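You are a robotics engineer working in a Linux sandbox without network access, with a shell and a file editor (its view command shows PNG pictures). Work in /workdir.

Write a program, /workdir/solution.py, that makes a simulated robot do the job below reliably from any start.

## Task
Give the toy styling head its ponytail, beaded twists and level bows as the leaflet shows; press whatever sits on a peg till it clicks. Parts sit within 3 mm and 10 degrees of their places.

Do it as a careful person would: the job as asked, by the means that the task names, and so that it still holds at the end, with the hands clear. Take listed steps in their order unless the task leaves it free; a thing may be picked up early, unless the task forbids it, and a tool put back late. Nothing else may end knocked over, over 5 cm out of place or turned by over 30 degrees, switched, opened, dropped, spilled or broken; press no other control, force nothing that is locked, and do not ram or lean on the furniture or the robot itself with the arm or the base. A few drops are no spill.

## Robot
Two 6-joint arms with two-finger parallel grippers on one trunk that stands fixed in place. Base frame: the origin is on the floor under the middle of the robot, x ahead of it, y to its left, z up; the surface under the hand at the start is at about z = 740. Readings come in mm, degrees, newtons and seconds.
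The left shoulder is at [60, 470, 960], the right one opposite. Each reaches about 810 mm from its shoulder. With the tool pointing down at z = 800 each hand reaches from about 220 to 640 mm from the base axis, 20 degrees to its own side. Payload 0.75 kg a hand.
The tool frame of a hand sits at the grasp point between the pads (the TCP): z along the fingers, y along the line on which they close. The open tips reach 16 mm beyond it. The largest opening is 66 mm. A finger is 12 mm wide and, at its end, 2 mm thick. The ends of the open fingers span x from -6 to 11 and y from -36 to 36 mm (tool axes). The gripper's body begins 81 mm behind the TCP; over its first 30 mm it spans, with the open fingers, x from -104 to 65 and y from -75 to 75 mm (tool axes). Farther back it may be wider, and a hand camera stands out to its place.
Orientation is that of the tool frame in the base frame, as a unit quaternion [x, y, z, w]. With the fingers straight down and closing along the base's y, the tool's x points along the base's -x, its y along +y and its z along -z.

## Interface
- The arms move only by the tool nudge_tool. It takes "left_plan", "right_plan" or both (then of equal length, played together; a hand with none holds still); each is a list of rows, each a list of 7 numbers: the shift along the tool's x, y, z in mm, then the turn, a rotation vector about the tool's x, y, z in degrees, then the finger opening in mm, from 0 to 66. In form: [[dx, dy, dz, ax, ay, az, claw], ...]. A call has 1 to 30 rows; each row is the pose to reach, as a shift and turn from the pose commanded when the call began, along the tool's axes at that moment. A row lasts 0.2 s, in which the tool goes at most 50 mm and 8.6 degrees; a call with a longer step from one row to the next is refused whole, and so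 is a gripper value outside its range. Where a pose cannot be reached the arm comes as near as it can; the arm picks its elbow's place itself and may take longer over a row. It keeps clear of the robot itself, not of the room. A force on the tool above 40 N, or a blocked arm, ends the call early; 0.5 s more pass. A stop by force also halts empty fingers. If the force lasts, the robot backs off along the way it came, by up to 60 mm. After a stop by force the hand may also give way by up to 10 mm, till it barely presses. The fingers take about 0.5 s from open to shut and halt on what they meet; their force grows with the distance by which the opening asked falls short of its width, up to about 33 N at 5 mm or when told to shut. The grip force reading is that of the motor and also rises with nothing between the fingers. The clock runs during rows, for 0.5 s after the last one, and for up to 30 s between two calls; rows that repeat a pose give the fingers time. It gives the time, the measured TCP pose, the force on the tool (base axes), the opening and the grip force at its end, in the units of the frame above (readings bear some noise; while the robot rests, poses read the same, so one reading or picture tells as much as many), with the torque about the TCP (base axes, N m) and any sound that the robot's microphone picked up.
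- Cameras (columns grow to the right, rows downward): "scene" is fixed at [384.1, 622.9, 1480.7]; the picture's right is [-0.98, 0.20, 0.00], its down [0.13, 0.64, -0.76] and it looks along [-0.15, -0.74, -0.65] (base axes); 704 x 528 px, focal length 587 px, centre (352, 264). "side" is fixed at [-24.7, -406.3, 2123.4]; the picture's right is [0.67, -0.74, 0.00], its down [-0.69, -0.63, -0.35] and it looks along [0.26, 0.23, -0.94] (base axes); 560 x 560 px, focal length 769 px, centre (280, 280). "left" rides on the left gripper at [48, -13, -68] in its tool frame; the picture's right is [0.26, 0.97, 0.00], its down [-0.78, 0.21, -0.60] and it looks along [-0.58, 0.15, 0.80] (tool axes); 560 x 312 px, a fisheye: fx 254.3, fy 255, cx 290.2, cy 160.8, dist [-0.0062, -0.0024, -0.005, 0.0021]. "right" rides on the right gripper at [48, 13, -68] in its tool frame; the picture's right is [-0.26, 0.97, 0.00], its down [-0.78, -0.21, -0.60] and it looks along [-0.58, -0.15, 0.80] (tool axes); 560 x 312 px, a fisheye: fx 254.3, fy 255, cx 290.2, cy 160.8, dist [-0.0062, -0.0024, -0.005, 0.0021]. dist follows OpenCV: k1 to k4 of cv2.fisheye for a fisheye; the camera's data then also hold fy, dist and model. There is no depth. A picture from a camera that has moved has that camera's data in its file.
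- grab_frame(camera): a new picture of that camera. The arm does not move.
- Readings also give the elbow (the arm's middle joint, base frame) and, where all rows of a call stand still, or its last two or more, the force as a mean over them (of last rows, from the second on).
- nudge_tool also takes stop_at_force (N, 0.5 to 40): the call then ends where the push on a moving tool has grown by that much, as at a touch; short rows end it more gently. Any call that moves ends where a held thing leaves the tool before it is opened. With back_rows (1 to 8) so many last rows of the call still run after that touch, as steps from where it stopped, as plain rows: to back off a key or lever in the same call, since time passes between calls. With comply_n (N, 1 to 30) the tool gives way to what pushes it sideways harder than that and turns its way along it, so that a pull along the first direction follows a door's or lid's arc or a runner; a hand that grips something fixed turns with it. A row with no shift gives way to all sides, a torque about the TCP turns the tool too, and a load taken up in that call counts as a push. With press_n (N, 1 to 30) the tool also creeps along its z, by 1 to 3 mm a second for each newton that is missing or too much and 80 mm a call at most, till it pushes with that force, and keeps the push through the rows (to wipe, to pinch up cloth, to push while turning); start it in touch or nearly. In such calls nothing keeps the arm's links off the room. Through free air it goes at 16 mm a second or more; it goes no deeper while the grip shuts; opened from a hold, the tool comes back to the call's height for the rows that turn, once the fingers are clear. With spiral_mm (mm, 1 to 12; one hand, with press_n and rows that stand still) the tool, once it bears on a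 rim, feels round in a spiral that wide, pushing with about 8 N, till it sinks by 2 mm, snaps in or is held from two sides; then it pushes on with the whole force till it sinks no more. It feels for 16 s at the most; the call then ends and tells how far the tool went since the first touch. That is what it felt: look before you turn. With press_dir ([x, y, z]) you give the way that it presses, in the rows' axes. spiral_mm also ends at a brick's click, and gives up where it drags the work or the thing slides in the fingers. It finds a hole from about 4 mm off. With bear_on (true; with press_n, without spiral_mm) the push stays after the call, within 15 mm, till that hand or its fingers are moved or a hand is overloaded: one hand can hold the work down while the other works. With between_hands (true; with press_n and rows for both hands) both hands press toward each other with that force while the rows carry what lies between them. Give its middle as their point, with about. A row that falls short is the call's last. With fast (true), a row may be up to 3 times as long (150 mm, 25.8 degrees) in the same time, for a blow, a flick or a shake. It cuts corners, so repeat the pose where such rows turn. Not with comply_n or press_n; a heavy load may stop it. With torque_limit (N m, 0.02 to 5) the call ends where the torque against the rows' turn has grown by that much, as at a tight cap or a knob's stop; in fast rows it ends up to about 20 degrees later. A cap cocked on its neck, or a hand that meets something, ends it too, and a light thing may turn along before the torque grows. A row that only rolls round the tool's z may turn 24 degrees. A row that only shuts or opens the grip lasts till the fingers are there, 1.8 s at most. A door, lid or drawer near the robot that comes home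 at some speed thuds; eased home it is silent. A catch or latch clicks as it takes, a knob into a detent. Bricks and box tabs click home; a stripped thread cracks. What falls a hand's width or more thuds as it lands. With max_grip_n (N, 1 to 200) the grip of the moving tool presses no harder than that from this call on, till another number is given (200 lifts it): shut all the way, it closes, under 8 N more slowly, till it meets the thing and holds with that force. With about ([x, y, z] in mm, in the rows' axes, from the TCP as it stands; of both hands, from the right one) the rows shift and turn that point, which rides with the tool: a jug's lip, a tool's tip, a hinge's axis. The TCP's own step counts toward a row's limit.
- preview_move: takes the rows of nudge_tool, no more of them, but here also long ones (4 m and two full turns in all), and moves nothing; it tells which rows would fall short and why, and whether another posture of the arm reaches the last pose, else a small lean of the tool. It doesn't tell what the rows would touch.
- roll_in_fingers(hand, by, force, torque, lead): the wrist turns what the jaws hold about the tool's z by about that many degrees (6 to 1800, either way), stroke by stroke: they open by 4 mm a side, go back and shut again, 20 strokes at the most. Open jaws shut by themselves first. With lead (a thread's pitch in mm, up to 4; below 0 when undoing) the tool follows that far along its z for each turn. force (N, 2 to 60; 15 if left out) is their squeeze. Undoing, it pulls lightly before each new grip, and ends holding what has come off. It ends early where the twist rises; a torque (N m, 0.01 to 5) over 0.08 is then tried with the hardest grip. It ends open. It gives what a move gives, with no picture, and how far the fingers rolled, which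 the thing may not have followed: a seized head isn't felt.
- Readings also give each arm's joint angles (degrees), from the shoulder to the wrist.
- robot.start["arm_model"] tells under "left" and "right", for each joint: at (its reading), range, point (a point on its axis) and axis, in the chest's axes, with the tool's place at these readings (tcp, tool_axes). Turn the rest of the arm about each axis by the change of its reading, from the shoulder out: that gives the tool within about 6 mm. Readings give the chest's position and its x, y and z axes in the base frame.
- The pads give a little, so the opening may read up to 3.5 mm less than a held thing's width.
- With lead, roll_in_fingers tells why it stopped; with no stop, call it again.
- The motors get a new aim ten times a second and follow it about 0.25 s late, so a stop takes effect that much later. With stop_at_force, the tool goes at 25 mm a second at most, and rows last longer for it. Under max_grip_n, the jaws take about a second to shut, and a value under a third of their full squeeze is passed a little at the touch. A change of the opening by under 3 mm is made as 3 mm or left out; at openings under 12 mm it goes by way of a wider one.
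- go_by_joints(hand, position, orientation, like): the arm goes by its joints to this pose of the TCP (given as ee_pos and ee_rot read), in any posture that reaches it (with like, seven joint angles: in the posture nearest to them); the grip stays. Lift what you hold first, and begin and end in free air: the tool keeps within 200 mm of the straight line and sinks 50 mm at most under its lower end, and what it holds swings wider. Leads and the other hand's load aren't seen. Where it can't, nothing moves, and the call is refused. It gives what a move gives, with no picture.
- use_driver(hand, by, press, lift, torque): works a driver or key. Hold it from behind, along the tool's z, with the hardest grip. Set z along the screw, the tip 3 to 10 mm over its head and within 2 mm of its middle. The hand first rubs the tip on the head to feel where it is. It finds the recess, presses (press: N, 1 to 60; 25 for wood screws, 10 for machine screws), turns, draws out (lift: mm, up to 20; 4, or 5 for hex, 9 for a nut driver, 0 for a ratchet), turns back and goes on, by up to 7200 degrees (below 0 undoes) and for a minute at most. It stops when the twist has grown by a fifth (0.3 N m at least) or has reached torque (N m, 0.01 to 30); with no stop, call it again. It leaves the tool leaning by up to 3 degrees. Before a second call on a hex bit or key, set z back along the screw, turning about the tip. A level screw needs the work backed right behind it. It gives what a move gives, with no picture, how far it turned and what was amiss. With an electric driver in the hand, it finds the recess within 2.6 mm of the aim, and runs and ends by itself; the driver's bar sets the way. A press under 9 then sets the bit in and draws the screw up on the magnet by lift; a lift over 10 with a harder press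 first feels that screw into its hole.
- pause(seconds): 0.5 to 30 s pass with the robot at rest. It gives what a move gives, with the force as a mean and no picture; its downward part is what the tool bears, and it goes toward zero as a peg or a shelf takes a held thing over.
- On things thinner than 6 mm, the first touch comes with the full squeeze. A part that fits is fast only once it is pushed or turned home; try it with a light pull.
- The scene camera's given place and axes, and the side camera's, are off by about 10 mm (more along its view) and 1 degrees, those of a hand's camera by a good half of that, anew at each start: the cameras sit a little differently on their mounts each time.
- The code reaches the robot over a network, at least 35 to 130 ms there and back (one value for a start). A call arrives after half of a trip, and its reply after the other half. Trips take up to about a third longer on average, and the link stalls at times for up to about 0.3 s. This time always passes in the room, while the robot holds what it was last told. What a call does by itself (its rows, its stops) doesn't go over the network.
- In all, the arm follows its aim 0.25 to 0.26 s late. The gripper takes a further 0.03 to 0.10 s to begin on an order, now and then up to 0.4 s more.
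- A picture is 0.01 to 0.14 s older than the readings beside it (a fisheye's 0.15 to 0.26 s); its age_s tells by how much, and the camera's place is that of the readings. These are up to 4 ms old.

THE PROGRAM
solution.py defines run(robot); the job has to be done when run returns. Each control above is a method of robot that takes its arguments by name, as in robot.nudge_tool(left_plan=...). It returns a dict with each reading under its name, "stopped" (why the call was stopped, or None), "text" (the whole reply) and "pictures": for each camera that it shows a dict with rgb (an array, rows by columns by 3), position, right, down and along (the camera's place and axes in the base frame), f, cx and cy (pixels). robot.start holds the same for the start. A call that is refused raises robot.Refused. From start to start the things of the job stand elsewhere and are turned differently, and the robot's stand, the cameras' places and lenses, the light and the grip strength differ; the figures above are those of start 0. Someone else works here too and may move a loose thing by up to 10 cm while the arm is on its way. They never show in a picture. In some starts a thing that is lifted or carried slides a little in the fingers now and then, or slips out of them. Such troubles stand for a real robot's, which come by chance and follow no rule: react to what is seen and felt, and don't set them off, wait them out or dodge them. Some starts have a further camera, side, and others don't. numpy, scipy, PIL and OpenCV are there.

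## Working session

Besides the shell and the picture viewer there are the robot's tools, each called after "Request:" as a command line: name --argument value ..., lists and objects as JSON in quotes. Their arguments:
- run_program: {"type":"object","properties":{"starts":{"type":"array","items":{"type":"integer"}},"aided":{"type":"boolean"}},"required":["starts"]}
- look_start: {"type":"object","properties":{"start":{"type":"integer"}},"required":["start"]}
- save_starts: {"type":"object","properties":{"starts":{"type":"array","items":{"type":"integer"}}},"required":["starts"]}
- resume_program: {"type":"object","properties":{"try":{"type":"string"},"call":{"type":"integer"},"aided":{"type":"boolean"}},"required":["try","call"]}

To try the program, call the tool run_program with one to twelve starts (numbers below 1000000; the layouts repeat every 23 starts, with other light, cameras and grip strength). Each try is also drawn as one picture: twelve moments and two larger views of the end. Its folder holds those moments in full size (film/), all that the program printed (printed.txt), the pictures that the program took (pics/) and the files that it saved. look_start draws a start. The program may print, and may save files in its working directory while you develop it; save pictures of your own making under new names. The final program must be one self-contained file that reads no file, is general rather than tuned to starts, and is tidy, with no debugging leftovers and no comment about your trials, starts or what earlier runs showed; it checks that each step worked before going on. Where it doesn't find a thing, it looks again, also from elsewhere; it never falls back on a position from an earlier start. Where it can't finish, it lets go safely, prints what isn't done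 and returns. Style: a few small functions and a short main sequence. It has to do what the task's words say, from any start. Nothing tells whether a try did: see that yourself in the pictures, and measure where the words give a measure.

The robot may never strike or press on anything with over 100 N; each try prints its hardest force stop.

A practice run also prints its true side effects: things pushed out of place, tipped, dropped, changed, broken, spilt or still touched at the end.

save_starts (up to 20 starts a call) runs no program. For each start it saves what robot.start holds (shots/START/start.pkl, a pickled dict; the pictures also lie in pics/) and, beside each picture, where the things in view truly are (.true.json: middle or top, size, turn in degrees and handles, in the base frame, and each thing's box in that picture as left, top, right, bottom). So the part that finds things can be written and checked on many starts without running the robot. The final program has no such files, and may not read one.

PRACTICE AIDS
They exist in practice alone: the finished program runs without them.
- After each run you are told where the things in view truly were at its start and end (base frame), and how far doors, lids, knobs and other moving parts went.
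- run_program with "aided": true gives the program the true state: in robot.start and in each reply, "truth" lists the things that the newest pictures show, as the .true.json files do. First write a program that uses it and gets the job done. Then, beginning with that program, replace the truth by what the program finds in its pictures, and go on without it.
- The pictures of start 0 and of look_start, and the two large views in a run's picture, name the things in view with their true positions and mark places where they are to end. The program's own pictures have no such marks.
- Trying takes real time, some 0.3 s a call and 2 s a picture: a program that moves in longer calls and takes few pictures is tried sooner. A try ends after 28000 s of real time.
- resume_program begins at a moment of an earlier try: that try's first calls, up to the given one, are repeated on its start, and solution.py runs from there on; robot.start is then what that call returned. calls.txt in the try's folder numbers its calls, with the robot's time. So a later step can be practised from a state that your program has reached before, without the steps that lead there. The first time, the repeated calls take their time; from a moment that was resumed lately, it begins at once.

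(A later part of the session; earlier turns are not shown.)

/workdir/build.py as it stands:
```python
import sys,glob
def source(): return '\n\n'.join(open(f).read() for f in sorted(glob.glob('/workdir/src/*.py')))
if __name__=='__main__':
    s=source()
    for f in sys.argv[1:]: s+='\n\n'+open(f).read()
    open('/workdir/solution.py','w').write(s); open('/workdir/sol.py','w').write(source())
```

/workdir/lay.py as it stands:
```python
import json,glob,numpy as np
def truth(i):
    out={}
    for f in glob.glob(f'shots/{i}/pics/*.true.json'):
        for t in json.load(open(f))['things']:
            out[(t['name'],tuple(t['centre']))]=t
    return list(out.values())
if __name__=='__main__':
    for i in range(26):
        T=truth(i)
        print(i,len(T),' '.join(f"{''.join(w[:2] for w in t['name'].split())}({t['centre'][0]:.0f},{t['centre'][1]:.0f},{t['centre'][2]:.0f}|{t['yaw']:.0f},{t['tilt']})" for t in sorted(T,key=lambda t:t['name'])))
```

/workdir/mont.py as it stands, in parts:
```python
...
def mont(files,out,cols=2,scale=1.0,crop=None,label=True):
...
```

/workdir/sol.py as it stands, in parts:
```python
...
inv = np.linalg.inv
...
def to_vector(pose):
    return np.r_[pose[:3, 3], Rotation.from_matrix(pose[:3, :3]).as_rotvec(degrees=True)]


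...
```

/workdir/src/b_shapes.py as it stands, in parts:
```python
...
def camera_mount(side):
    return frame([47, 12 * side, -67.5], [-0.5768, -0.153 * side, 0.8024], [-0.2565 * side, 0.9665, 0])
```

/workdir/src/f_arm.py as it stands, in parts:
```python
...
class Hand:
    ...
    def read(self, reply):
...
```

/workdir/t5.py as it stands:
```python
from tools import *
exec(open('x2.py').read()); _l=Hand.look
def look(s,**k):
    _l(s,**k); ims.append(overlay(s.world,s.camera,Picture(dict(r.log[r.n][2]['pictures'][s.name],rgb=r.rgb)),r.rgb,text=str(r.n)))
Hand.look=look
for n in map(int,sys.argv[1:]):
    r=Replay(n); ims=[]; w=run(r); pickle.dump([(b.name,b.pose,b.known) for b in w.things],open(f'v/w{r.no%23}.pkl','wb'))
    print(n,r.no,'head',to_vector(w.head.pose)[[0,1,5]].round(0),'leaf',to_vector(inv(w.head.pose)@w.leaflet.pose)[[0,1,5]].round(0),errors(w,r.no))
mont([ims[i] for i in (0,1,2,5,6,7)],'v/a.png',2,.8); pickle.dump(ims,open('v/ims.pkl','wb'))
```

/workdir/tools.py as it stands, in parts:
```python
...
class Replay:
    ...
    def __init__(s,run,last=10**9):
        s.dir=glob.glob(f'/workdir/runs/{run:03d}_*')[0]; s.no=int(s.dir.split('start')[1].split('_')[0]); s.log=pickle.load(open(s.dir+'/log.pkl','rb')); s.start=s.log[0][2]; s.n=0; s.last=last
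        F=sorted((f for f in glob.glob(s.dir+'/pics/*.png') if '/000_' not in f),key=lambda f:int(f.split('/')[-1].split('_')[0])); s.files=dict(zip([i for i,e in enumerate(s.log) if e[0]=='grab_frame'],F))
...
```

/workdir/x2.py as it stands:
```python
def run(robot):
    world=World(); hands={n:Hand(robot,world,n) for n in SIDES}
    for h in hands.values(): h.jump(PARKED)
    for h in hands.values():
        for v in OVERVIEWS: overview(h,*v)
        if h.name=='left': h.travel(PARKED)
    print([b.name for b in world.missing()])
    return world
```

View /workdir/start0/pics/000_scene.png

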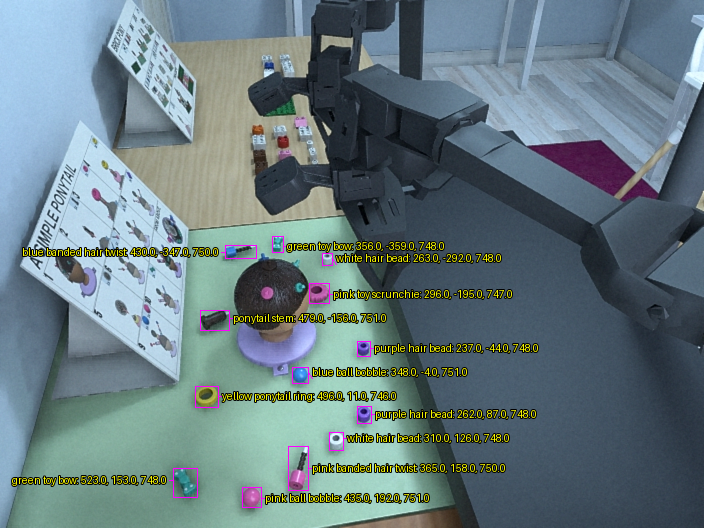

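Request:
run_program --starts '[0,2,3,4,5,6,7,8,9,10,11,12]'

```text
start 0: the program ran to its end; ended at 53 s after 25 calls; force stops 0; side effects: none; picture: runs/009_start0/film.png
truly, at the start (base frame, mm): pink toy scrunchie middle [296.0, -195.0, 747.0], turned -14.0 degrees; yellow ponytail ring middle [496.0, 11.0, 746.0], turned 81.0 degrees; white hair bead middle [263.0, -292.0, 748.0], turned 105.0 degrees; purple hair bead middle [262.0, 87.0, 748.0], turned -123.0 degrees; white hair bead middle [310.0, 126.0, 748.0], turned 135.0 degrees; purple hair bead middle [237.0, -44.0, 748.0], turned 88.0 degrees; ponytail stem middle [479.0, -156.0, 751.0], turned -60.0 degrees; curly hair puff middle [384.0, -245.0, 763.0], turned -83.0 degrees; pink banded hair twist middle [365.0, 158.0, 750.0], turned -110.0 degrees; pink ball bobble middle [435.0, 192.0, 751.0], turned 39.0 degrees; blue banded hair twist middle [430.0, -347.0, 750.0], turned -166.0 degrees; blue ball bobble middle [348.0, -4.0, 751.0], turned 139.0 degrees; green toy bow middle [523.0, 153.0, 748.0], turned -62.0 degrees; green toy bow middle [356.0, -359.0, 748.0], turned 78.0 degrees
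truly, at the end (base frame, mm): pink toy scrunchie middle [296.0, -195.0, 747.0], turned -14.0 degrees; yellow ponytail ring middle [496.0, 11.0, 746.0], turned 81.0 degrees; white hair bead middle [263.0, -292.0, 748.0], turned 105.0 degrees; purple hair bead middle [262.0, 87.0, 748.0], turned -123.0 degrees; white hair bead middle [310.0, 126.0, 748.0], turned 135.0 degrees; purple hair bead middle [237.0, -44.0, 748.0], turned 88.0 degrees; ponytail stem middle [479.0, -156.0, 751.0], turned -60.0 degrees; curly hair puff middle [384.0, -245.0, 763.0], turned -83.0 degrees; pink banded hair twist middle [365.0, 158.0, 750.0], turned -110.0 degrees; pink ball bobble middle [435.0, 192.0, 751.0], turned 39.0 degrees; blue banded hair twist middle [430.0, -347.0, 750.0], turned -166.0 degrees; blue ball bobble middle [348.0, -4.0, 751.0], turned 139.0 degrees; green toy bow middle [523.0, 153.0, 748.0], turned -62.0 degrees; green toy bow middle [356.0, -359.0, 748.0], turned 78.0 degrees; floral chest drawer middle [348.0, 497.0, 780.0], turned -87.0 degrees; grooved mirror post middle [453.0, 472.0, 790.0], turned 90.0 degrees
[]
calls 25 real 45 cpu 5

start 2: the program ran to its end; ended at 55 s after 26 calls; force stops 0; side effects: none; picture: runs/009_start2/film.png
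truly, at the start (base frame, mm): pink toy scrunchie middle [397.0, -394.0, 747.0], turned -177.0 degrees; yellow ponytail ring middle [530.0, -152.0, 746.0], turned 33.0 degrees; white hair bead middle [359.0, -338.0, 748.0], turned 147.0 degrees; purple hair bead middle [325.0, -22.0, 748.0], turned -63.0 degrees; white hair bead middle [259.0, -285.0, 748.0], turned -79.0 degrees; purple hair bead middle [257.0, -213.0, 748.0], turned 156.0 degrees; ponytail stem middle [537.0, -262.0, 751.0], turned 179.0 degrees; curly hair puff middle [445.0, -283.0, 763.0], turned -85.0 degrees; pink banded hair twist middle [340.0, -86.0, 750.0], turned 92.0 degrees; pink ball bobble middle [356.0, 60.0, 751.0], turned 162.0 degrees; blue banded hair twist middle [497.0, -420.0, 750.0], turned 73.0 degrees; blue ball bobble middle [355.0, -195.0, 751.0], turned -14.0 degrees; green toy bow middle [501.0, -28.0, 748.0], turned -160.0 degrees; green toy bow middle [302.0, -381.0, 748.0], turned -22.0 degrees
truly, at the end (base frame, mm): pink toy scrunchie middle [397.0, -394.0, 747.0], turned -177.0 degrees; yellow ponytail ring middle [530.0, -152.0, 746.0], turned 33.0 degrees; white hair bead middle [359.0, -338.0, 748.0], turned 147.0 degrees; purple hair bead middle [325.0, -22.0, 748.0], turned -63.0 degrees; white hair bead middle [259.0, -285.0, 748.0], turned -79.0 degrees; purple hair bead middle [257.0, -213.0, 748.0], turned 156.0 degrees; ponytail stem middle [537.0, -262.0, 751.0], turned 179.0 degrees; curly hair puff middle [445.0, -283.0, 763.0], turned -85.0 degrees; pink banded hair twist middle [340.0, -86.0, 750.0], turned 92.0 degrees; pink ball bobble middle [356.0, 60.0, 751.0], turned 162.0 degrees; blue banded hair twist middle [497.0, -420.0, 750.0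], turned 73.0 degrees; blue ball bobble middle [355.0, -195.0, 751.0], turned -14.0 degrees; green toy bow middle [501.0, -28.0, 748.0], turned -160.0 degrees; green toy bow middle [302.0, -381.0, 748.0], turned -22.0 degrees; floral chest drawer middle [398.0, 447.0, 780.0], turned -87.0 degrees; floral chest drawer middle [398.0, 537.0, 780.0], turned -95.0 degrees
[]
calls 26 real 45 cpu 5

start 3: the program ran to its end; ended at 55 s after 25 calls; force stops 0; side effects: none; picture: runs/009_start3/film.png
truly, at the start (base frame, mm): pink toy scrunchie middle [375.0, 229.0, 747.0], turned -88.0 degrees; yellow ponytail ring middle [556.0, 326.0, 746.0], turned -93.0 degrees; white hair bead middle [582.0, -193.0, 748.0], turned 47.0 degrees; purple hair bead middle [354.0, -8.0, 748.0], turned -101.0 degrees; white hair bead middle [412.0, 291.0, 748.0], turned 6.0 degrees; purple hair bead middle [353.0, -201.0, 748.0], turned -128.0 degrees; ponytail stem middle [514.0, 24.0, 751.0], turned -104.0 degrees; curly hair puff middle [578.0, -50.0, 763.0], turned -94.0 degrees; pink banded hair twist middle [563.0, 54.0, 750.0], turned 152.0 degrees; pink ball bobble middle [534.0, 227.0, 751.0], turned -84.0 degrees; blue banded hair twist middle [501.0, -112.0, 750.0], turned 98.0 degrees; blue ball bobble middle [390.0, -95.0, 751.0], turned 152.0 degrees; green toy bow middle [321.0, 135.0, 748.0], turned -131.0 degrees; green toy bow middle [421.0, -37.0, 748.0], turned 13.0 degrees
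truly, at the end (base frame, mm): pink toy scrunchie middle [375.0, 229.0, 747.0], turned -88.0 degrees; yellow ponytail ring middle [556.0, 326.0, 746.0], turned -93.0 degrees; white hair bead middle [582.0, -193.0, 748.0], turned 47.0 degrees; purple hair bead middle [354.0, -8.0, 748.0], turned -101.0 degrees; white hair bead middle [412.0, 291.0, 748.0], turned 6.0 degrees; purple hair bead middle [353.0, -201.0, 748.0], turned -128.0 degrees; ponytail stem middle [514.0, 24.0, 751.0], turned -104.0 degrees; curly hair puff middle [578.0, -50.0, 763.0], turned -94.0 degrees; pink banded hair twist middle [563.0, 54.0, 750.0], turned 152.0 degrees; pink ball bobble middle [534.0, 227.0, 751.0], turned -84.0 degrees; blue banded hair twist middle [501.0, -112.0, 750.0], turned 98.0 degrees; blue ball bobble middle [390.0, -95.0, 751.0], turned 152.0 degrees; green toy bow middle [321.0, 135.0, 748.0], turned -131.0 degrees; green toy bow middle [421.0, -37.0, 748.0], turned 13.0 degrees; white round brick middle [338.0, -461.0, 752.0], turned 84.0 degrees
['stem']
calls 25 real 49 cpu 6

start 4: the program ran to its end; ended at 54 s after 25 calls; force stops 0; side effects: none; picture: runs/009_start4/film.png
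truly, at the start (base frame, mm): pink toy scrunchie middle [265.0, -75.0, 747.0], turned 134.0 degrees; yellow ponytail ring middle [309.0, 221.0, 746.0], turned -120.0 degrees; white hair bead middle [505.0, -223.0, 748.0], turned -169.0 degrees; purple hair bead middle [308.0, 109.0, 748.0], turned -87.0 degrees; white hair bead middle [488.0, 135.0, 748.0], turned 52.0 degrees; purple hair bead middle [307.0, -272.0, 748.0], turned 114.0 degrees; ponytail stem middle [431.0, 189.0, 751.0], turned -155.0 degrees; curly hair puff middle [408.0, -154.0, 763.0], turned -121.0 degrees; pink banded hair twist middle [578.0, 273.0, 750.0], turned 33.0 degrees; pink ball bobble middle [279.0, 156.0, 751.0], turned 15.0 degrees; blue banded hair twist middle [337.0, 81.0, 750.0], turned 144.0 degrees; blue ball bobble middle [557.0, -88.0, 751.0], turned -94.0 degrees; green toy bow middle [365.0, 200.0, 748.0], turned -104.0 degrees; green toy bow middle [438.0, -243.0, 748.0], turned -25.0 degrees
truly, at the end (base frame, mm): pink toy scrunchie middle [265.0, -75.0, 747.0], turned 134.0 degrees; yellow ponytail ring middle [309.0, 221.0, 746.0], turned -120.0 degrees; white hair bead middle [505.0, -223.0, 748.0], turned -169.0 degrees; purple hair bead middle [308.0, 109.0, 748.0], turned -87.0 degrees; white hair bead middle [488.0, 135.0, 748.0], turned 52.0 degrees; purple hair bead middle [307.0, -272.0, 748.0], turned 114.0 degrees; ponytail stem middle [431.0, 189.0, 751.0], turned -155.0 degrees; curly hair puff middle [408.0, -154.0, 763.0], turned -121.0 degrees; pink banded hair twist middle [578.0, 273.0, 750.0], turned 33.0 degrees; pink ball bobble middle [279.0, 156.0, 751.0], turned 15.0 degrees; blue banded hair twist middle [337.0, 81.0, 750.0],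 turned 144.0 degrees; blue ball bobble middle [557.0, -88.0, 751.0], turned -94.0 degrees; green toy bow middle [365.0, 200.0, 748.0], turned -104.0 degrees; green toy bow middle [438.0, -243.0, 748.0], turned -25.0 degrees; floral chest drawer middle [398.0, 597.0, 780.0], turned -87.0 degrees; gold drawer knob middle [303.0, 617.0, 749.0], turned -90.0 degrees
[]
calls 25 real 46 cpu 5

start 5: the program ran to its end; ended at 53 s after 25 calls; force stops 0; side effects: none; picture: runs/009_start5/film.png
truly, at the start (base frame, mm): pink toy scrunchie middle [406.0, -210.0, 747.0], turned -171.0 degrees; yellow ponytail ring middle [440.0, 64.0, 746.0], turned 93.0 degrees; white hair bead middle [403.0, -297.0, 748.0], turned 143.0 degrees; purple hair bead middle [614.0, 134.0, 748.0], turned 92.0 degrees; white hair bead middle [351.0, 125.0, 748.0], turned -2.0 degrees; purple hair bead middle [463.0, -319.0, 748.0], turned 33.0 degrees; ponytail stem middle [588.0, 46.0, 751.0], turned -34.0 degrees; curly hair puff middle [573.0, -226.0, 763.0], turned 136.0 degrees; pink banded hair twist middle [583.0, -23.0, 750.0], turned -15.0 degrees; pink ball bobble middle [476.0, 14.0, 751.0], turned -168.0 degrees; blue banded hair twist middle [453.0, -399.0, 750.0], turned 173.0 degrees; blue ball bobble middle [370.0, 6.0, 751.0], turned -129.0 degrees; green toy bow middle [350.0, -102.0, 748.0], turned 28.0 degrees; green toy bow middle [289.0, -53.0, 748.0], turned 113.0 degrees
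truly, at the end (base frame, mm): pink toy scrunchie middle [406.0, -210.0, 747.0], turned -171.0 degrees; yellow ponytail ring middle [440.0, 64.0, 746.0], turned 93.0 degrees; white hair bead middle [403.0, -297.0, 748.0], turned 143.0 degrees; purple hair bead middle [614.0, 134.0, 748.0], turned 92.0 degrees; white hair bead middle [351.0, 125.0, 748.0], turned -2.0 degrees; purple hair bead middle [463.0, -319.0, 748.0], turned 33.0 degrees; ponytail stem middle [588.0, 46.0, 751.0], turned -34.0 degrees; curly hair puff middle [573.0, -226.0, 763.0], turned 136.0 degrees; pink banded hair twist middle [583.0, -23.0, 750.0], turned -15.0 degrees; pink ball bobble middle [476.0, 14.0, 751.0], turned -168.0 degrees; blue banded hair twist middle [453.0, -399.0, 750.0], turned 173.0 degrees; blue ball bobble middle [370.0, 6.0, 751.0], turned -129.0 degrees; green toy bow middle [350.0, -102.0, 748.0], turned 28.0 degrees; green toy bow middle [289.0, -53.0, 748.0], turned 113.0 degrees; floral chest drawer middle [448.0, 497.0, 780.0], turned -87.0 degrees; gold drawer knob middle [353.0, 517.0, 749.0], turned -90.0 degrees
[]
calls 25 real 46 cpu 4

start 6: the program ran to its end; ended at 54 s after 25 calls; force stops 0; side effects: none; picture: runs/009_start6/film.png
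truly, at the start (base frame, mm): pink toy scrunchie middle [282.0, 19.0, 747.0], turned -44.0 degrees; yellow ponytail ring middle [524.0, 52.0, 746.0], turned -1.0 degrees; white hair bead middle [276.0, -353.0, 748.0], turned -135.0 degrees; purple hair bead middle [283.0, 131.0, 748.0], turned 40.0 degrees; white hair bead middle [472.0, -187.0, 748.0], turned -46.0 degrees; purple hair bead middle [263.0, -169.0, 748.0], turned 16.0 degrees; ponytail stem middle [361.0, 161.0, 751.0], turned -56.0 degrees; curly hair puff middle [480.0, -25.0, 763.0], turned 56.0 degrees; pink banded hair twist middle [369.0, 82.0, 750.0], turned 164.0 degrees; pink ball bobble middle [556.0, 122.0, 751.0], turned -5.0 degrees; blue banded hair twist middle [462.0, -368.0, 750.0], turned 50.0 degrees; blue ball bobble middle [442.0, -299.0, 751.0], turned -112.0 degrees; green toy bow middle [365.0, 33.0, 748.0], turned -167.0 degrees; green toy bow middle [200.0, -220.0, 748.0], turned -155.0 degrees
truly, at the end (base frame, mm): pink toy scrunchie middle [282.0, 19.0, 747.0], turned -44.0 degrees; yellow ponytail ring middle [524.0, 52.0, 746.0], turned -1.0 degrees; white hair bead middle [276.0, -353.0, 748.0], turned -135.0 degrees; purple hair bead middle [283.0, 131.0, 748.0], turned 40.0 degrees; white hair bead middle [472.0, -187.0, 748.0], turned -46.0 degrees; purple hair bead middle [263.0, -169.0, 748.0], turned 16.0 degrees; ponytail stem middle [361.0, 161.0, 751.0], turned -56.0 degrees; curly hair puff middle [480.0, -25.0, 763.0], turned 56.0 degrees; pink banded hair twist middle [369.0, 82.0, 750.0], turned 164.0 degrees; pink ball bobble middle [556.0, 122.0, 751.0], turned -5.0 degrees; blue banded hair twist middle [462.0, -368.0, 750.0], turned 50.0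 degrees; blue ball bobble middle [442.0, -299.0, 751.0], turned -112.0 degrees; green toy bow middle [365.0, 33.0, 748.0], turned -167.0 degrees; green toy bow middle [200.0, -220.0, 748.0], turned -155.0 degrees; floral chest drawer middle [348.0, 497.0, 780.0], turned -87.0 degrees; grooved mirror post middle [453.0, 472.0, 790.0], turned 90.0 degrees
[]
calls 25 real 47 cpu 5

start 7: the program ran to its end; ended at 54 s after 25 calls; force stops 0; side effects: none; picture: runs/009_start7/film.png
truly, at the start (base frame, mm): pink toy scrunchie middle [399.0, -298.0, 747.0], turned -86.0 degrees; yellow ponytail ring middle [300.0, 198.0, 746.0], turned -158.0 degrees; white hair bead middle [501.0, -284.0, 748.0], turned 78.0 degrees; purple hair bead middle [337.0, -271.0, 748.0], turned 108.0 degrees; white hair bead middle [363.0, 62.0, 748.0], turned 128.0 degrees; purple hair bead middle [491.0, 144.0, 748.0], turned 127.0 degrees; ponytail stem middle [379.0, 135.0, 751.0], turned 134.0 degrees; curly hair puff middle [305.0, -115.0, 763.0], turned -17.0 degrees; pink banded hair twist middle [491.0, -213.0, 750.0], turned 108.0 degrees; pink ball bobble middle [451.0, 212.0, 751.0], turned 134.0 degrees; blue banded hair twist middle [537.0, -132.0, 750.0], turned 118.0 degrees; blue ball bobble middle [389.0, -223.0, 751.0], turned -125.0 degrees; green toy bow middle [514.0, 60.0, 748.0], turned 27.0 degrees; green toy bow middle [468.0, -361.0, 748.0], turned 52.0 degrees
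truly, at the end (base frame, mm): pink toy scrunchie middle [399.0, -298.0, 747.0], turned -86.0 degrees; yellow ponytail ring middle [300.0, 198.0, 746.0], turned -158.0 degrees; white hair bead middle [501.0, -284.0, 748.0], turned 78.0 degrees; purple hair bead middle [337.0, -271.0, 748.0], turned 108.0 degrees; white hair bead middle [363.0, 62.0, 748.0], turned 128.0 degrees; purple hair bead middle [491.0, 144.0, 748.0], turned 127.0 degrees; ponytail stem middle [379.0, 135.0, 751.0], turned 134.0 degrees; curly hair puff middle [305.0, -115.0, 763.0], turned -17.0 degrees; pink banded hair twist middle [491.0, -213.0, 750.0], turned 108.0 degrees; pink ball bobble middle [451.0, 212.0, 751.0], turned 134.0 degrees; blue banded hair twist middle [537.0, -132.0, 750.0], turned 118.0 degrees; blue ball bobble middle [389.0, -223.0, 751.0], turned -125.0 degrees; green toy bow middle [514.0, 60.0, 748.0], turned 27.0 degrees; green toy bow middle [468.0, -361.0, 748.0], turned 52.0 degrees; floral chest drawer middle [398.0, 547.0, 780.0], turned -87.0 degrees; gold drawer knob middle [303.0, 567.0, 749.0], turned -90.0 degrees
[]
calls 25 real 46 cpu 5

start 8: the program ran to its end; ended at 52 s after 25 calls; force stops 0; side effects: none; picture: runs/009_start8/film.png
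truly, at the start (base frame, mm): pink toy scrunchie middle [315.0, -325.0, 747.0], turned -86.0 degrees; yellow ponytail ring middle [361.0, -155.0, 746.0], turned 100.0 degrees; white hair bead middle [541.0, 28.0, 748.0], turned 120.0 degrees; purple hair bead middle [479.0, 253.0, 748.0], turned 85.0 degrees; white hair bead middle [388.0, 131.0, 748.0], turned -54.0 degrees; purple hair bead middle [300.0, -239.0, 748.0], turned 152.0 degrees; ponytail stem middle [362.0, 243.0, 751.0], turned 148.0 degrees; curly hair puff middle [322.0, -23.0, 763.0], turned -102.0 degrees; pink banded hair twist middle [557.0, 184.0, 750.0], turned 94.0 degrees; pink ball bobble middle [410.0, 70.0, 751.0], turned -102.0 degrees; blue banded hair twist middle [498.0, -163.0, 750.0], turned -9.0 degrees; blue ball bobble middle [338.0, -101.0, 751.0], turned 151.0 degrees; green toy bow middle [498.0, 89.0, 748.0], turned -101.0 degrees; green toy bow middle [511.0, -228.0, 748.0], turned 114.0 degrees
truly, at the end (base frame, mm): pink toy scrunchie middle [315.0, -325.0, 747.0], turned -86.0 degrees; yellow ponytail ring middle [361.0, -155.0, 746.0], turned 100.0 degrees; white hair bead middle [541.0, 28.0, 748.0], turned 120.0 degrees; purple hair bead middle [479.0, 253.0, 748.0], turned 85.0 degrees; white hair bead middle [388.0, 131.0, 748.0], turned -54.0 degrees; purple hair bead middle [300.0, -239.0, 748.0], turned 152.0 degrees; ponytail stem middle [362.0, 243.0, 751.0], turned 148.0 degrees; curly hair puff middle [322.0, -23.0, 763.0], turned -102.0 degrees; pink banded hair twist middle [557.0, 184.0, 750.0], turned 94.0 degrees; pink ball bobble middle [410.0, 70.0, 751.0], turned -102.0 degrees; blue banded hair twist middle [498.0, -163.0, 750.0], turned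 -9.0 degrees; blue ball bobble middle [338.0, -101.0, 751.0], turned 151.0 degrees; green toy bow middle [498.0, 89.0, 748.0], turned -101.0 degrees; green toy bow middle [511.0, -228.0, 748.0], turned 114.0 degrees; floral chest drawer middle [398.0, 547.0, 780.0], turned -87.0 degrees; gold drawer knob middle [303.0, 567.0, 749.0], turned -90.0 degrees
[]
calls 25 real 45 cpu 4

start 9: the program ran to its end; ended at 54 s after 25 calls; force stops 0; side effects: none; picture: runs/009_start9/film.png
truly, at the start (base frame, mm): pink toy scrunchie middle [308.0, -275.0, 747.0], turned 100.0 degrees; yellow ponytail ring middle [261.0, -18.0, 746.0], turned 153.0 degrees; white hair bead middle [552.0, -201.0, 748.0], turned 171.0 degrees; purple hair bead middle [296.0, 40.0, 748.0], turned -74.0 degrees; white hair bead middle [498.0, -200.0, 748.0], turned 146.0 degrees; purple hair bead middle [304.0, -109.0, 748.0], turned -65.0 degrees; ponytail stem middle [523.0, 100.0, 751.0], turned 143.0 degrees; curly hair puff middle [406.0, -327.0, 763.0], turned 130.0 degrees; pink banded hair twist middle [527.0, -266.0, 750.0], turned 101.0 degrees; pink ball bobble middle [561.0, 166.0, 751.0], turned -109.0 degrees; blue banded hair twist middle [529.0, -387.0, 750.0], turned 11.0 degrees; blue ball bobble middle [340.0, -180.0, 751.0], turned -169.0 degrees; green toy bow middle [384.0, -234.0, 748.0], turned -77.0 degrees; green toy bow middle [322.0, -345.0, 748.0], turned -128.0 degrees
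truly, at the end (base frame, mm): pink toy scrunchie middle [308.0, -275.0, 747.0], turned 100.0 degrees; yellow ponytail ring middle [261.0, -18.0, 746.0], turned 153.0 degrees; white hair bead middle [552.0, -201.0, 748.0], turned 171.0 degrees; purple hair bead middle [296.0, 40.0, 748.0], turned -74.0 degrees; white hair bead middle [498.0, -200.0, 748.0], turned 146.0 degrees; purple hair bead middle [304.0, -109.0, 748.0], turned -65.0 degrees; ponytail stem middle [523.0, 100.0, 751.0], turned 143.0 degrees; curly hair puff middle [406.0, -327.0, 763.0], turned 130.0 degrees; pink banded hair twist middle [527.0, -266.0, 750.0], turned 101.0 degrees; pink ball bobble middle [561.0, 166.0, 751.0], turned -109.0 degrees; blue banded hair twist middle [529.0, -387.0, 750.0], turned 11.0 degrees; blue ball bobble middle [340.0, -180.0, 751.0], turned -169.0 degrees; green toy bow middle [384.0, -234.0, 748.0], turned -77.0 degrees; green toy bow middle [322.0, -345.0, 748.0], turned -128.0 degrees; floral chest drawer middle [398.0, 497.0, 780.0], turned -87.0 degrees; gold drawer knob middle [303.0, 517.0, 749.0], turned -90.0 degrees
[]
calls 25 real 44 cpu 5

start 10: the program ran to its end; ended at 58 s after 27 calls; force stops 0; side effects: none; picture: runs/009_start10/film.png
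truly, at the start (base frame, mm): pink toy scrunchie middle [382.0, -159.0, 747.0], turned 90.0 degrees; yellow ponytail ring middle [597.0, 200.0, 746.0], turned 157.0 degrees; white hair bead middle [357.0, 41.0, 748.0], turned 5.0 degrees; purple hair bead middle [441.0, 183.0, 748.0], turned 131.0 degrees; white hair bead middle [388.0, 293.0, 748.0], turned 106.0 degrees; purple hair bead middle [305.0, -24.0, 748.0], turned -96.0 degrees; ponytail stem middle [370.0, 106.0, 751.0], turned 167.0 degrees; curly hair puff middle [538.0, -223.0, 763.0], turned -15.0 degrees; pink banded hair twist middle [502.0, 266.0, 750.0], turned 41.0 degrees; pink ball bobble middle [349.0, 171.0, 751.0], turned 22.0 degrees; blue banded hair twist middle [405.0, -70.0, 750.0], turned -12.0 degrees; blue ball bobble middle [561.0, -82.0, 751.0], turned 87.0 degrees; green toy bow middle [450.0, -135.0, 748.0], turned -151.0 degrees; green toy bow middle [426.0, -228.0, 748.0], turned -29.0 degrees
truly, at the end (base frame, mm): pink toy scrunchie middle [382.0, -159.0, 747.0], turned 90.0 degrees; yellow ponytail ring middle [597.0, 200.0, 746.0], turned 157.0 degrees; white hair bead middle [357.0, 41.0, 748.0], turned 5.0 degrees; purple hair bead middle [441.0, 183.0, 748.0], turned 131.0 degrees; white hair bead middle [388.0, 293.0, 748.0], turned 106.0 degrees; purple hair bead middle [305.0, -24.0, 748.0], turned -96.0 degrees; ponytail stem middle [370.0, 106.0, 751.0], turned 167.0 degrees; curly hair puff middle [538.0, -223.0, 763.0], turned -15.0 degrees; pink banded hair twist middle [502.0, 266.0, 750.0], turned 41.0 degrees; pink ball bobble middle [349.0, 171.0, 751.0], turned 22.0 degrees; blue banded hair twist middle [405.0, -70.0, 750.0], turned -12.0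 degrees; blue ball bobble middle [561.0, -82.0, 751.0], turned 87.0 degrees; green toy bow middle [450.0, -135.0, 748.0], turned -151.0 degrees; green toy bow middle [426.0, -228.0, 748.0], turned -29.0 degrees; floral chest drawer middle [448.0, 647.0, 780.0], turned -87.0 degrees; gold drawer knob middle [353.0, 667.0, 749.0], turned -90.0 degrees
['white bead']
calls 27 real 47 cpu 5

start 11: the program ran to its end; ended at 53 s after 25 calls; force stops 0; side effects: none; picture: runs/009_start11/film.png
truly, at the start (base frame, mm): pink toy scrunchie middle [309.0, -151.0, 747.0], turned -171.0 degrees; yellow ponytail ring middle [298.0, 46.0, 746.0], turned 151.0 degrees; white hair bead middle [338.0, -260.0, 748.0], turned 3.0 degrees; purple hair bead middle [265.0, -282.0, 748.0], turned -87.0 degrees; white hair bead middle [365.0, 35.0, 748.0], turned -130.0 degrees; purple hair bead middle [462.0, 7.0, 748.0], turned -87.0 degrees; ponytail stem middle [497.0, -280.0, 751.0], turned -96.0 degrees; curly hair puff middle [263.0, -422.0, 763.0], turned 128.0 degrees; pink banded hair twist middle [399.0, -54.0, 750.0], turned -171.0 degrees; pink ball bobble middle [468.0, 101.0, 751.0], turned -108.0 degrees; blue banded hair twist middle [411.0, -414.0, 750.0], turned 24.0 degrees; blue ball bobble middle [322.0, -88.0, 751.0], turned -15.0 degrees; green toy bow middle [534.0, -226.0, 748.0], turned -131.0 degrees; green toy bow middle [430.0, -335.0, 748.0], turned 21.0 degrees
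truly, at the end (base frame, mm): pink toy scrunchie middle [309.0, -151.0, 747.0], turned -171.0 degrees; yellow ponytail ring middle [298.0, 46.0, 746.0], turned 151.0 degrees; white hair bead middle [338.0, -260.0, 748.0], turned 3.0 degrees; purple hair bead middle [265.0, -282.0, 748.0], turned -87.0 degrees; white hair bead middle [365.0, 35.0, 748.0], turned -130.0 degrees; purple hair bead middle [462.0, 7.0, 748.0], turned -87.0 degrees; ponytail stem middle [497.0, -280.0, 751.0], turned -96.0 degrees; curly hair puff middle [263.0, -422.0, 763.0], turned 128.0 degrees; pink banded hair twist middle [399.0, -54.0, 750.0], turned -171.0 degrees; pink ball bobble middle [468.0, 101.0, 751.0], turned -108.0 degrees; blue banded hair twist middle [411.0, -414.0, 750.0], turned 24.0 degrees; blue ball bobble middle [322.0, -88.0, 751.0], turned -15.0 degrees; green toy bow middle [534.0, -226.0, 748.0], turned -131.0 degrees; green toy bow middle [430.0, -335.0, 748.0], turned 21.0 degrees; floral chest drawer middle [398.0, 447.0, 780.0], turned -87.0 degrees; gold drawer knob middle [303.0, 467.0, 749.0], turned -90.0 degrees
[]
calls 25 real 42 cpu 5

start 12: the program ran to its end; ended at 54 s after 26 calls; force stops 0; side effects: none; picture: runs/009_start12/film.png
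truly, at the start (base frame, mm): pink toy scrunchie middle [429.0, -286.0, 747.0], turned 30.0 degrees; yellow ponytail ring middle [586.0, 168.0, 746.0], turned 82.0 degrees; white hair bead middle [529.0, -310.0, 748.0], turned 121.0 degrees; purple hair bead middle [425.0, -226.0, 748.0], turned 92.0 degrees; white hair bead middle [567.0, -166.0, 748.0], turned 109.0 degrees; purple hair bead middle [342.0, -117.0, 748.0], turned -164.0 degrees; ponytail stem middle [568.0, 93.0, 751.0], turned 12.0 degrees; curly hair puff middle [521.0, -234.0, 763.0], turned -122.0 degrees; pink banded hair twist middle [359.0, 219.0, 750.0], turned -103.0 degrees; pink ball bobble middle [513.0, 103.0, 751.0], turned -27.0 degrees; blue banded hair twist middle [304.0, -344.0, 750.0], turned -10.0 degrees; blue ball bobble middle [596.0, -59.0, 751.0], turned 43.0 degrees; green toy bow middle [360.0, -205.0, 748.0], turned 4.0 degrees; green toy bow middle [448.0, -356.0, 748.0], turned 52.0 degrees
truly, at the end (base frame, mm): pink toy scrunchie middle [429.0, -286.0, 747.0], turned 30.0 degrees; yellow ponytail ring middle [586.0, 168.0, 746.0], turned 82.0 degrees; white hair bead middle [529.0, -310.0, 748.0], turned 121.0 degrees; purple hair bead middle [425.0, -226.0, 748.0], turned 92.0 degrees; white hair bead middle [567.0, -166.0, 748.0], turned 109.0 degrees; purple hair bead middle [342.0, -117.0, 748.0], turned -164.0 degrees; ponytail stem middle [568.0, 93.0, 751.0], turned 12.0 degrees; curly hair puff middle [521.0, -234.0, 763.0], turned -122.0 degrees; pink banded hair twist middle [359.0, 219.0, 750.0], turned -103.0 degrees; pink ball bobble middle [513.0, 103.0, 751.0], turned -27.0 degrees; blue banded hair twist middle [304.0, -344.0, 750.0],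 turned -10.0 degrees; blue ball bobble middle [596.0, -59.0, 751.0], turned 43.0 degrees; green toy bow middle [360.0, -205.0, 748.0], turned 4.0 degrees; green toy bow middle [448.0, -356.0, 748.0], turned 52.0 degrees; floral chest drawer middle [448.0, 547.0, 780.0], turned -87.0 degrees; gold drawer knob middle [353.0, 567.0, 749.0], turned -90.0 degrees
[]
calls 26 real 45 cpu 5
```

```bash
cd /workdir && python3 - <<'E'
import re
s=open('tools.py').read()
s=s.replace("s.dir=glob.glob(f'/workdir/runs/{run:03d}_*')[0];","run=str(run).split(':')+['*']; s.dir=glob.glob(f'/workdir/runs/{int(run[0]):03d}_start{run[1]}')[0];")
open('tools.py','w').write(s)
s=open('t5.py').read()
s=s.replace("for n in map(int,sys.argv[1:]):","for n in sys.argv[1:]:")
s=s.replace("mont([ims","    print('   mount',[(to_vector(inv(camera_mount(b.parent.parent.side))@b.pose).round(1).tolist(),round(b.parent.fit or 0,2)) for b in w.bodies if b.name=='camera']); allims+=[ims[4],ims[-1]]\nmont([ims")
s=s.replace("Hand.look=look","Hand.look=look; allims=[]")
s+="\nmont([i[200:,200:1000] for i in allims],'v/b.png',4,.5)\n"
open('t5.py','w').write(s)
E
python3 t5.py 9:0 9:2 9:3 9:4 9:5 9:6 9:7 9:8 9:9 9:10 9:11 9:12 8:1
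```

```text
[]
9:0 0 head [381. -98.   1.] leaf [ 162. -135.    0.] stst:4,5/1 scsc:4,1 riri:2,5 pupu:4,2 pitw:0,4/-0 bltw:6,3/0 whbe:1,2 whbe:3,-0 pube:1,2 pube:2,2 pibo:-0,4 blbo:2,3 bobo:0,6/0 bobo:5,2/-0
   mount [([0.6, 2.7, 4.4, -0.2, 0.7, -0.2], 0), ([2.0, -2.3, -4.3, 0.2, -0.3, -0.2], np.float32(0.11))]
[]
9:2 2 head [ 428. -151.   -0.] leaf [ 165. -123.   -0.] stst:-2,-1/-0 scsc:-3,-2 riri:-1,-1 pupu:-1,-1 pitw:-1,-0/-1 bltw:-3,-3/-1 whbe:-3,-1 whbe:-2,0 pube:-0,1 pube:-2,1 pibo:-0,1 blbo:-1,-0 bobo:-0,1/-1 bobo:-3,-0/0
   mount [([6.6, 0.5, -5.6, 0.3, 0.2, -0.0], 0), ([-4.2, 1.4, 9.5, -0.3, -0.1, 0.0], np.float32(0.31))]
['stem']
9:3 3 head [481.  98.  -0.] leaf [ 164. -125.    0.] stem:? scsc:2,-1 riri:3,-1 pupu:2,-2 pitw:6,7/18 bltw:2,-3/-0 whbe:3,-1 whbe:5,-4 pube:2,-1 pube:1,-2 pibo:2,-2 blbo:2,-3 bobo:2,-1/-1 bobo:2,-1/0
   mount [([2.9, -7.3, -4.4, -0.1, -0.2, 0.4], 0), ([-6.7, 0.0, 5.3, -0.1, 0.2, 0.4], np.float32(0.53))]
[]
9:4 4 head [431.  -5.  -0.] leaf [ 163. -126.    0.] stst:4,-4/0 scsc:2,-3 riri:4,-3 pupu:2,-4 pitw:4,-5/-1 bltw:3,-5/-2 whbe:5,-5 whbe:2,-6 pube:3,-4 pube:1,-4 pibo:3,-2 blbo:2,-5 bobo:1,-4/-1 bobo:4,-3/-1
   mount [([-0.9, -0.8, 7.1, -0.4, -0.2, -0.4], 0), ([-2.1, 5.5, -5.8, 0.0, -0.0, -0.6], np.float32(0.51))]
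[]
9:5 5 head [ 481. -104.   -1.] leaf [ 164. -124.    1.] stst:5,-4/0 scsc:1,-3 riri:5,-2 pupu:0,-5 pitw:4,-4/-1 bltw:-0,-4/-1 whbe:-1,-3 whbe:6,-0 pube:6,-5 pube:-0,-4 pibo:4,-3 blbo:3,-2 bobo:2,-2/-1 bobo:2,-1/-0
   mount [([-7.1, -1.4, 1.8, -0.0, -0.5, 0.5], 0), ([-3.7, 2.0, -2.2, -0.6, -0.3, 0.3], np.float32(0.44))]
[]
9:6 6 head [ 384. -100.    1.] leaf [ 117. -116.   -6.] stst:5,2/-0 scsc:5,0 riri:5,2 pupu:5,1 pitw:5,1/0 bltw:7,-0/1 whbe:6,1 whbe:6,-1 pube:4,1 pube:5,-0 pibo:4,3 blbo:7,-0 bobo:4,1/-1 bobo:6,-1/1
   mount [([1.8, 7.2, -8.1, -0.2, 0.1, 0.2], 0), ([0.9, -5.0, -3.9, 0.1, -0.8, 0.0], np.float32(0.1))]
[]
9:7 7 head [430. -51.  -0.] leaf [ 164. -125.    1.] stst:1,-1/1 scsc:1,-1 riri:1,0 pupu:1,-1 pitw:3,-2/0 bltw:2,-1/-0 whbe:2,-1 whbe:3,-1 pube:2,0 pube:2,-1 pibo:1,-0 blbo:2,-1 bobo:2,-2/0 bobo:2,-0/-1
   mount [([0.3, -0.0, 7.5, -0.2, -0.3, 0.1], 0), ([-0.0, -4.0, 4.3, 0.3, -0.0, -0.7], np.float32(0.41))]
[]
9:8 8 head [434. -50.   0.] leaf [ 165. -122.    0.] stst:4,2/1 scsc:6,-1 riri:6,0 pupu:6,1 pitw:6,3/0 bltw:6,1/0 whbe:5,2 whbe:8,2 pube:6,0 pube:5,3 pibo:5,2 blbo:6,1 bobo:6,3/0 bobo:6,1/1
   mount [([0.6, 1.6, -10.6, 0.2, 0.2, 0.2], 0), ([-2.9, -5.5, 1.4, 0.0, -0.2, 0.4], np.float32(0.37))]
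[]
9:9 9 head [ 429. -103.   -0.] leaf [ 163. -121.    0.] stst:0,-3/-0 scsc:-2,-3 riri:-2,-0 pupu:-0,-3 pitw:-0,-4/-0 bltw:-2,-3/-1 whbe:1,-3 whbe:1,-3 pube:-1,-1 pube:-0,-2 pibo:1,3 blbo:-1,-2 bobo:-1,-2/-0 bobo:-1,-3/-0
   mount [([0.7, -3.1, -3.2, 0.1, 0.6, 0.5], 0), ([-2.2, 2.1, 0.1, -0.4, -0.4, -0.2], np.float32(0.04))]
['white bead']
9:10 10 head [476.  46.  -1.] leaf [ 134. -119.   -1.] stst:-3,-2/0 scsc:-6,-4 riri:-0,-4 pupu:-5,-7 pitw:-0,-4/0 bltw:-5,-3/-1 whbe:-3,-1 white bead:? pube:-1,-3 pube:-5,-1 pibo:-2,-1 blbo:-4,-6 bobo:-7,-5/-1 bobo:-6,-5/-1
   mount [([2.9, 1.9, -7.9, -0.5, 0.1, 0.2], 0), ([5.9, -4.1, -1.6, -0.3, 1.1, -1.4], np.float32(0.03))]
[]
9:11 11 head [ 428. -155.   -0.] leaf [ 165. -122.   -0.] stst:0,-4/3 scsc:-1,-4 riri:-0,-2 pupu:-3,-3 pitw:1,-4/-0 bltw:-3,-5/-1 whbe:1,-3 whbe:-2,-5 pube:1,-3 pube:-2,-4 pibo:2,-3 blbo:-1,-4 bobo:-1,-6/-1 bobo:-2,-6/0
   mount [([1.3, -0.9, -3.9, 0.7, 0.3, 0.0], 0), ([3.2, -1.1, -5.2, -0.8, 0.2, 0.9], np.float32(0.45))]
[]
9:12 12 head [473. -56.  -1.] leaf [ 165. -121.    0.] stst:-4,-5/1 scsc:-9,-6 riri:-4,-4 pupu:-7,-6 pitw:-2,0/-1 bltw:-10,-4/-0 whbe:-7,-9 whbe:-4,-7 pube:-7,-4 pube:-8,-6 pibo:-4,-4 blbo:-5,-7 bobo:-9,-7/-1 bobo:-7,-5/1
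   mount [([-1.2, -3.5, 10.1, 0.5, 0.1, -0.1], 0), ([5.9, 2.0, -6.7, -0.3, -0.0, 0.1], np.float32(0.41))]
[]
8:1 1 head [ 434. -149.    0.] leaf [ 164. -124.    0.] stst:5,4/1 scsc:6,2 riri:5,3 pupu:6,3 pitw:4,7/1 bltw:6,4/1 whbe:3,1 whbe:7,2 pube:3,4 pube:6,2 pibo:5,5 blbo:7,3 bobo:3,4/1 bobo:6,4/-2
   mount [([-6.9, -2.7, -7.8, -0.5, 0.6, -0.2], 0), ([-0.5, 0.6, -8.2, -0.1, -0.9, 0.4], np.float32(0.43))]
```

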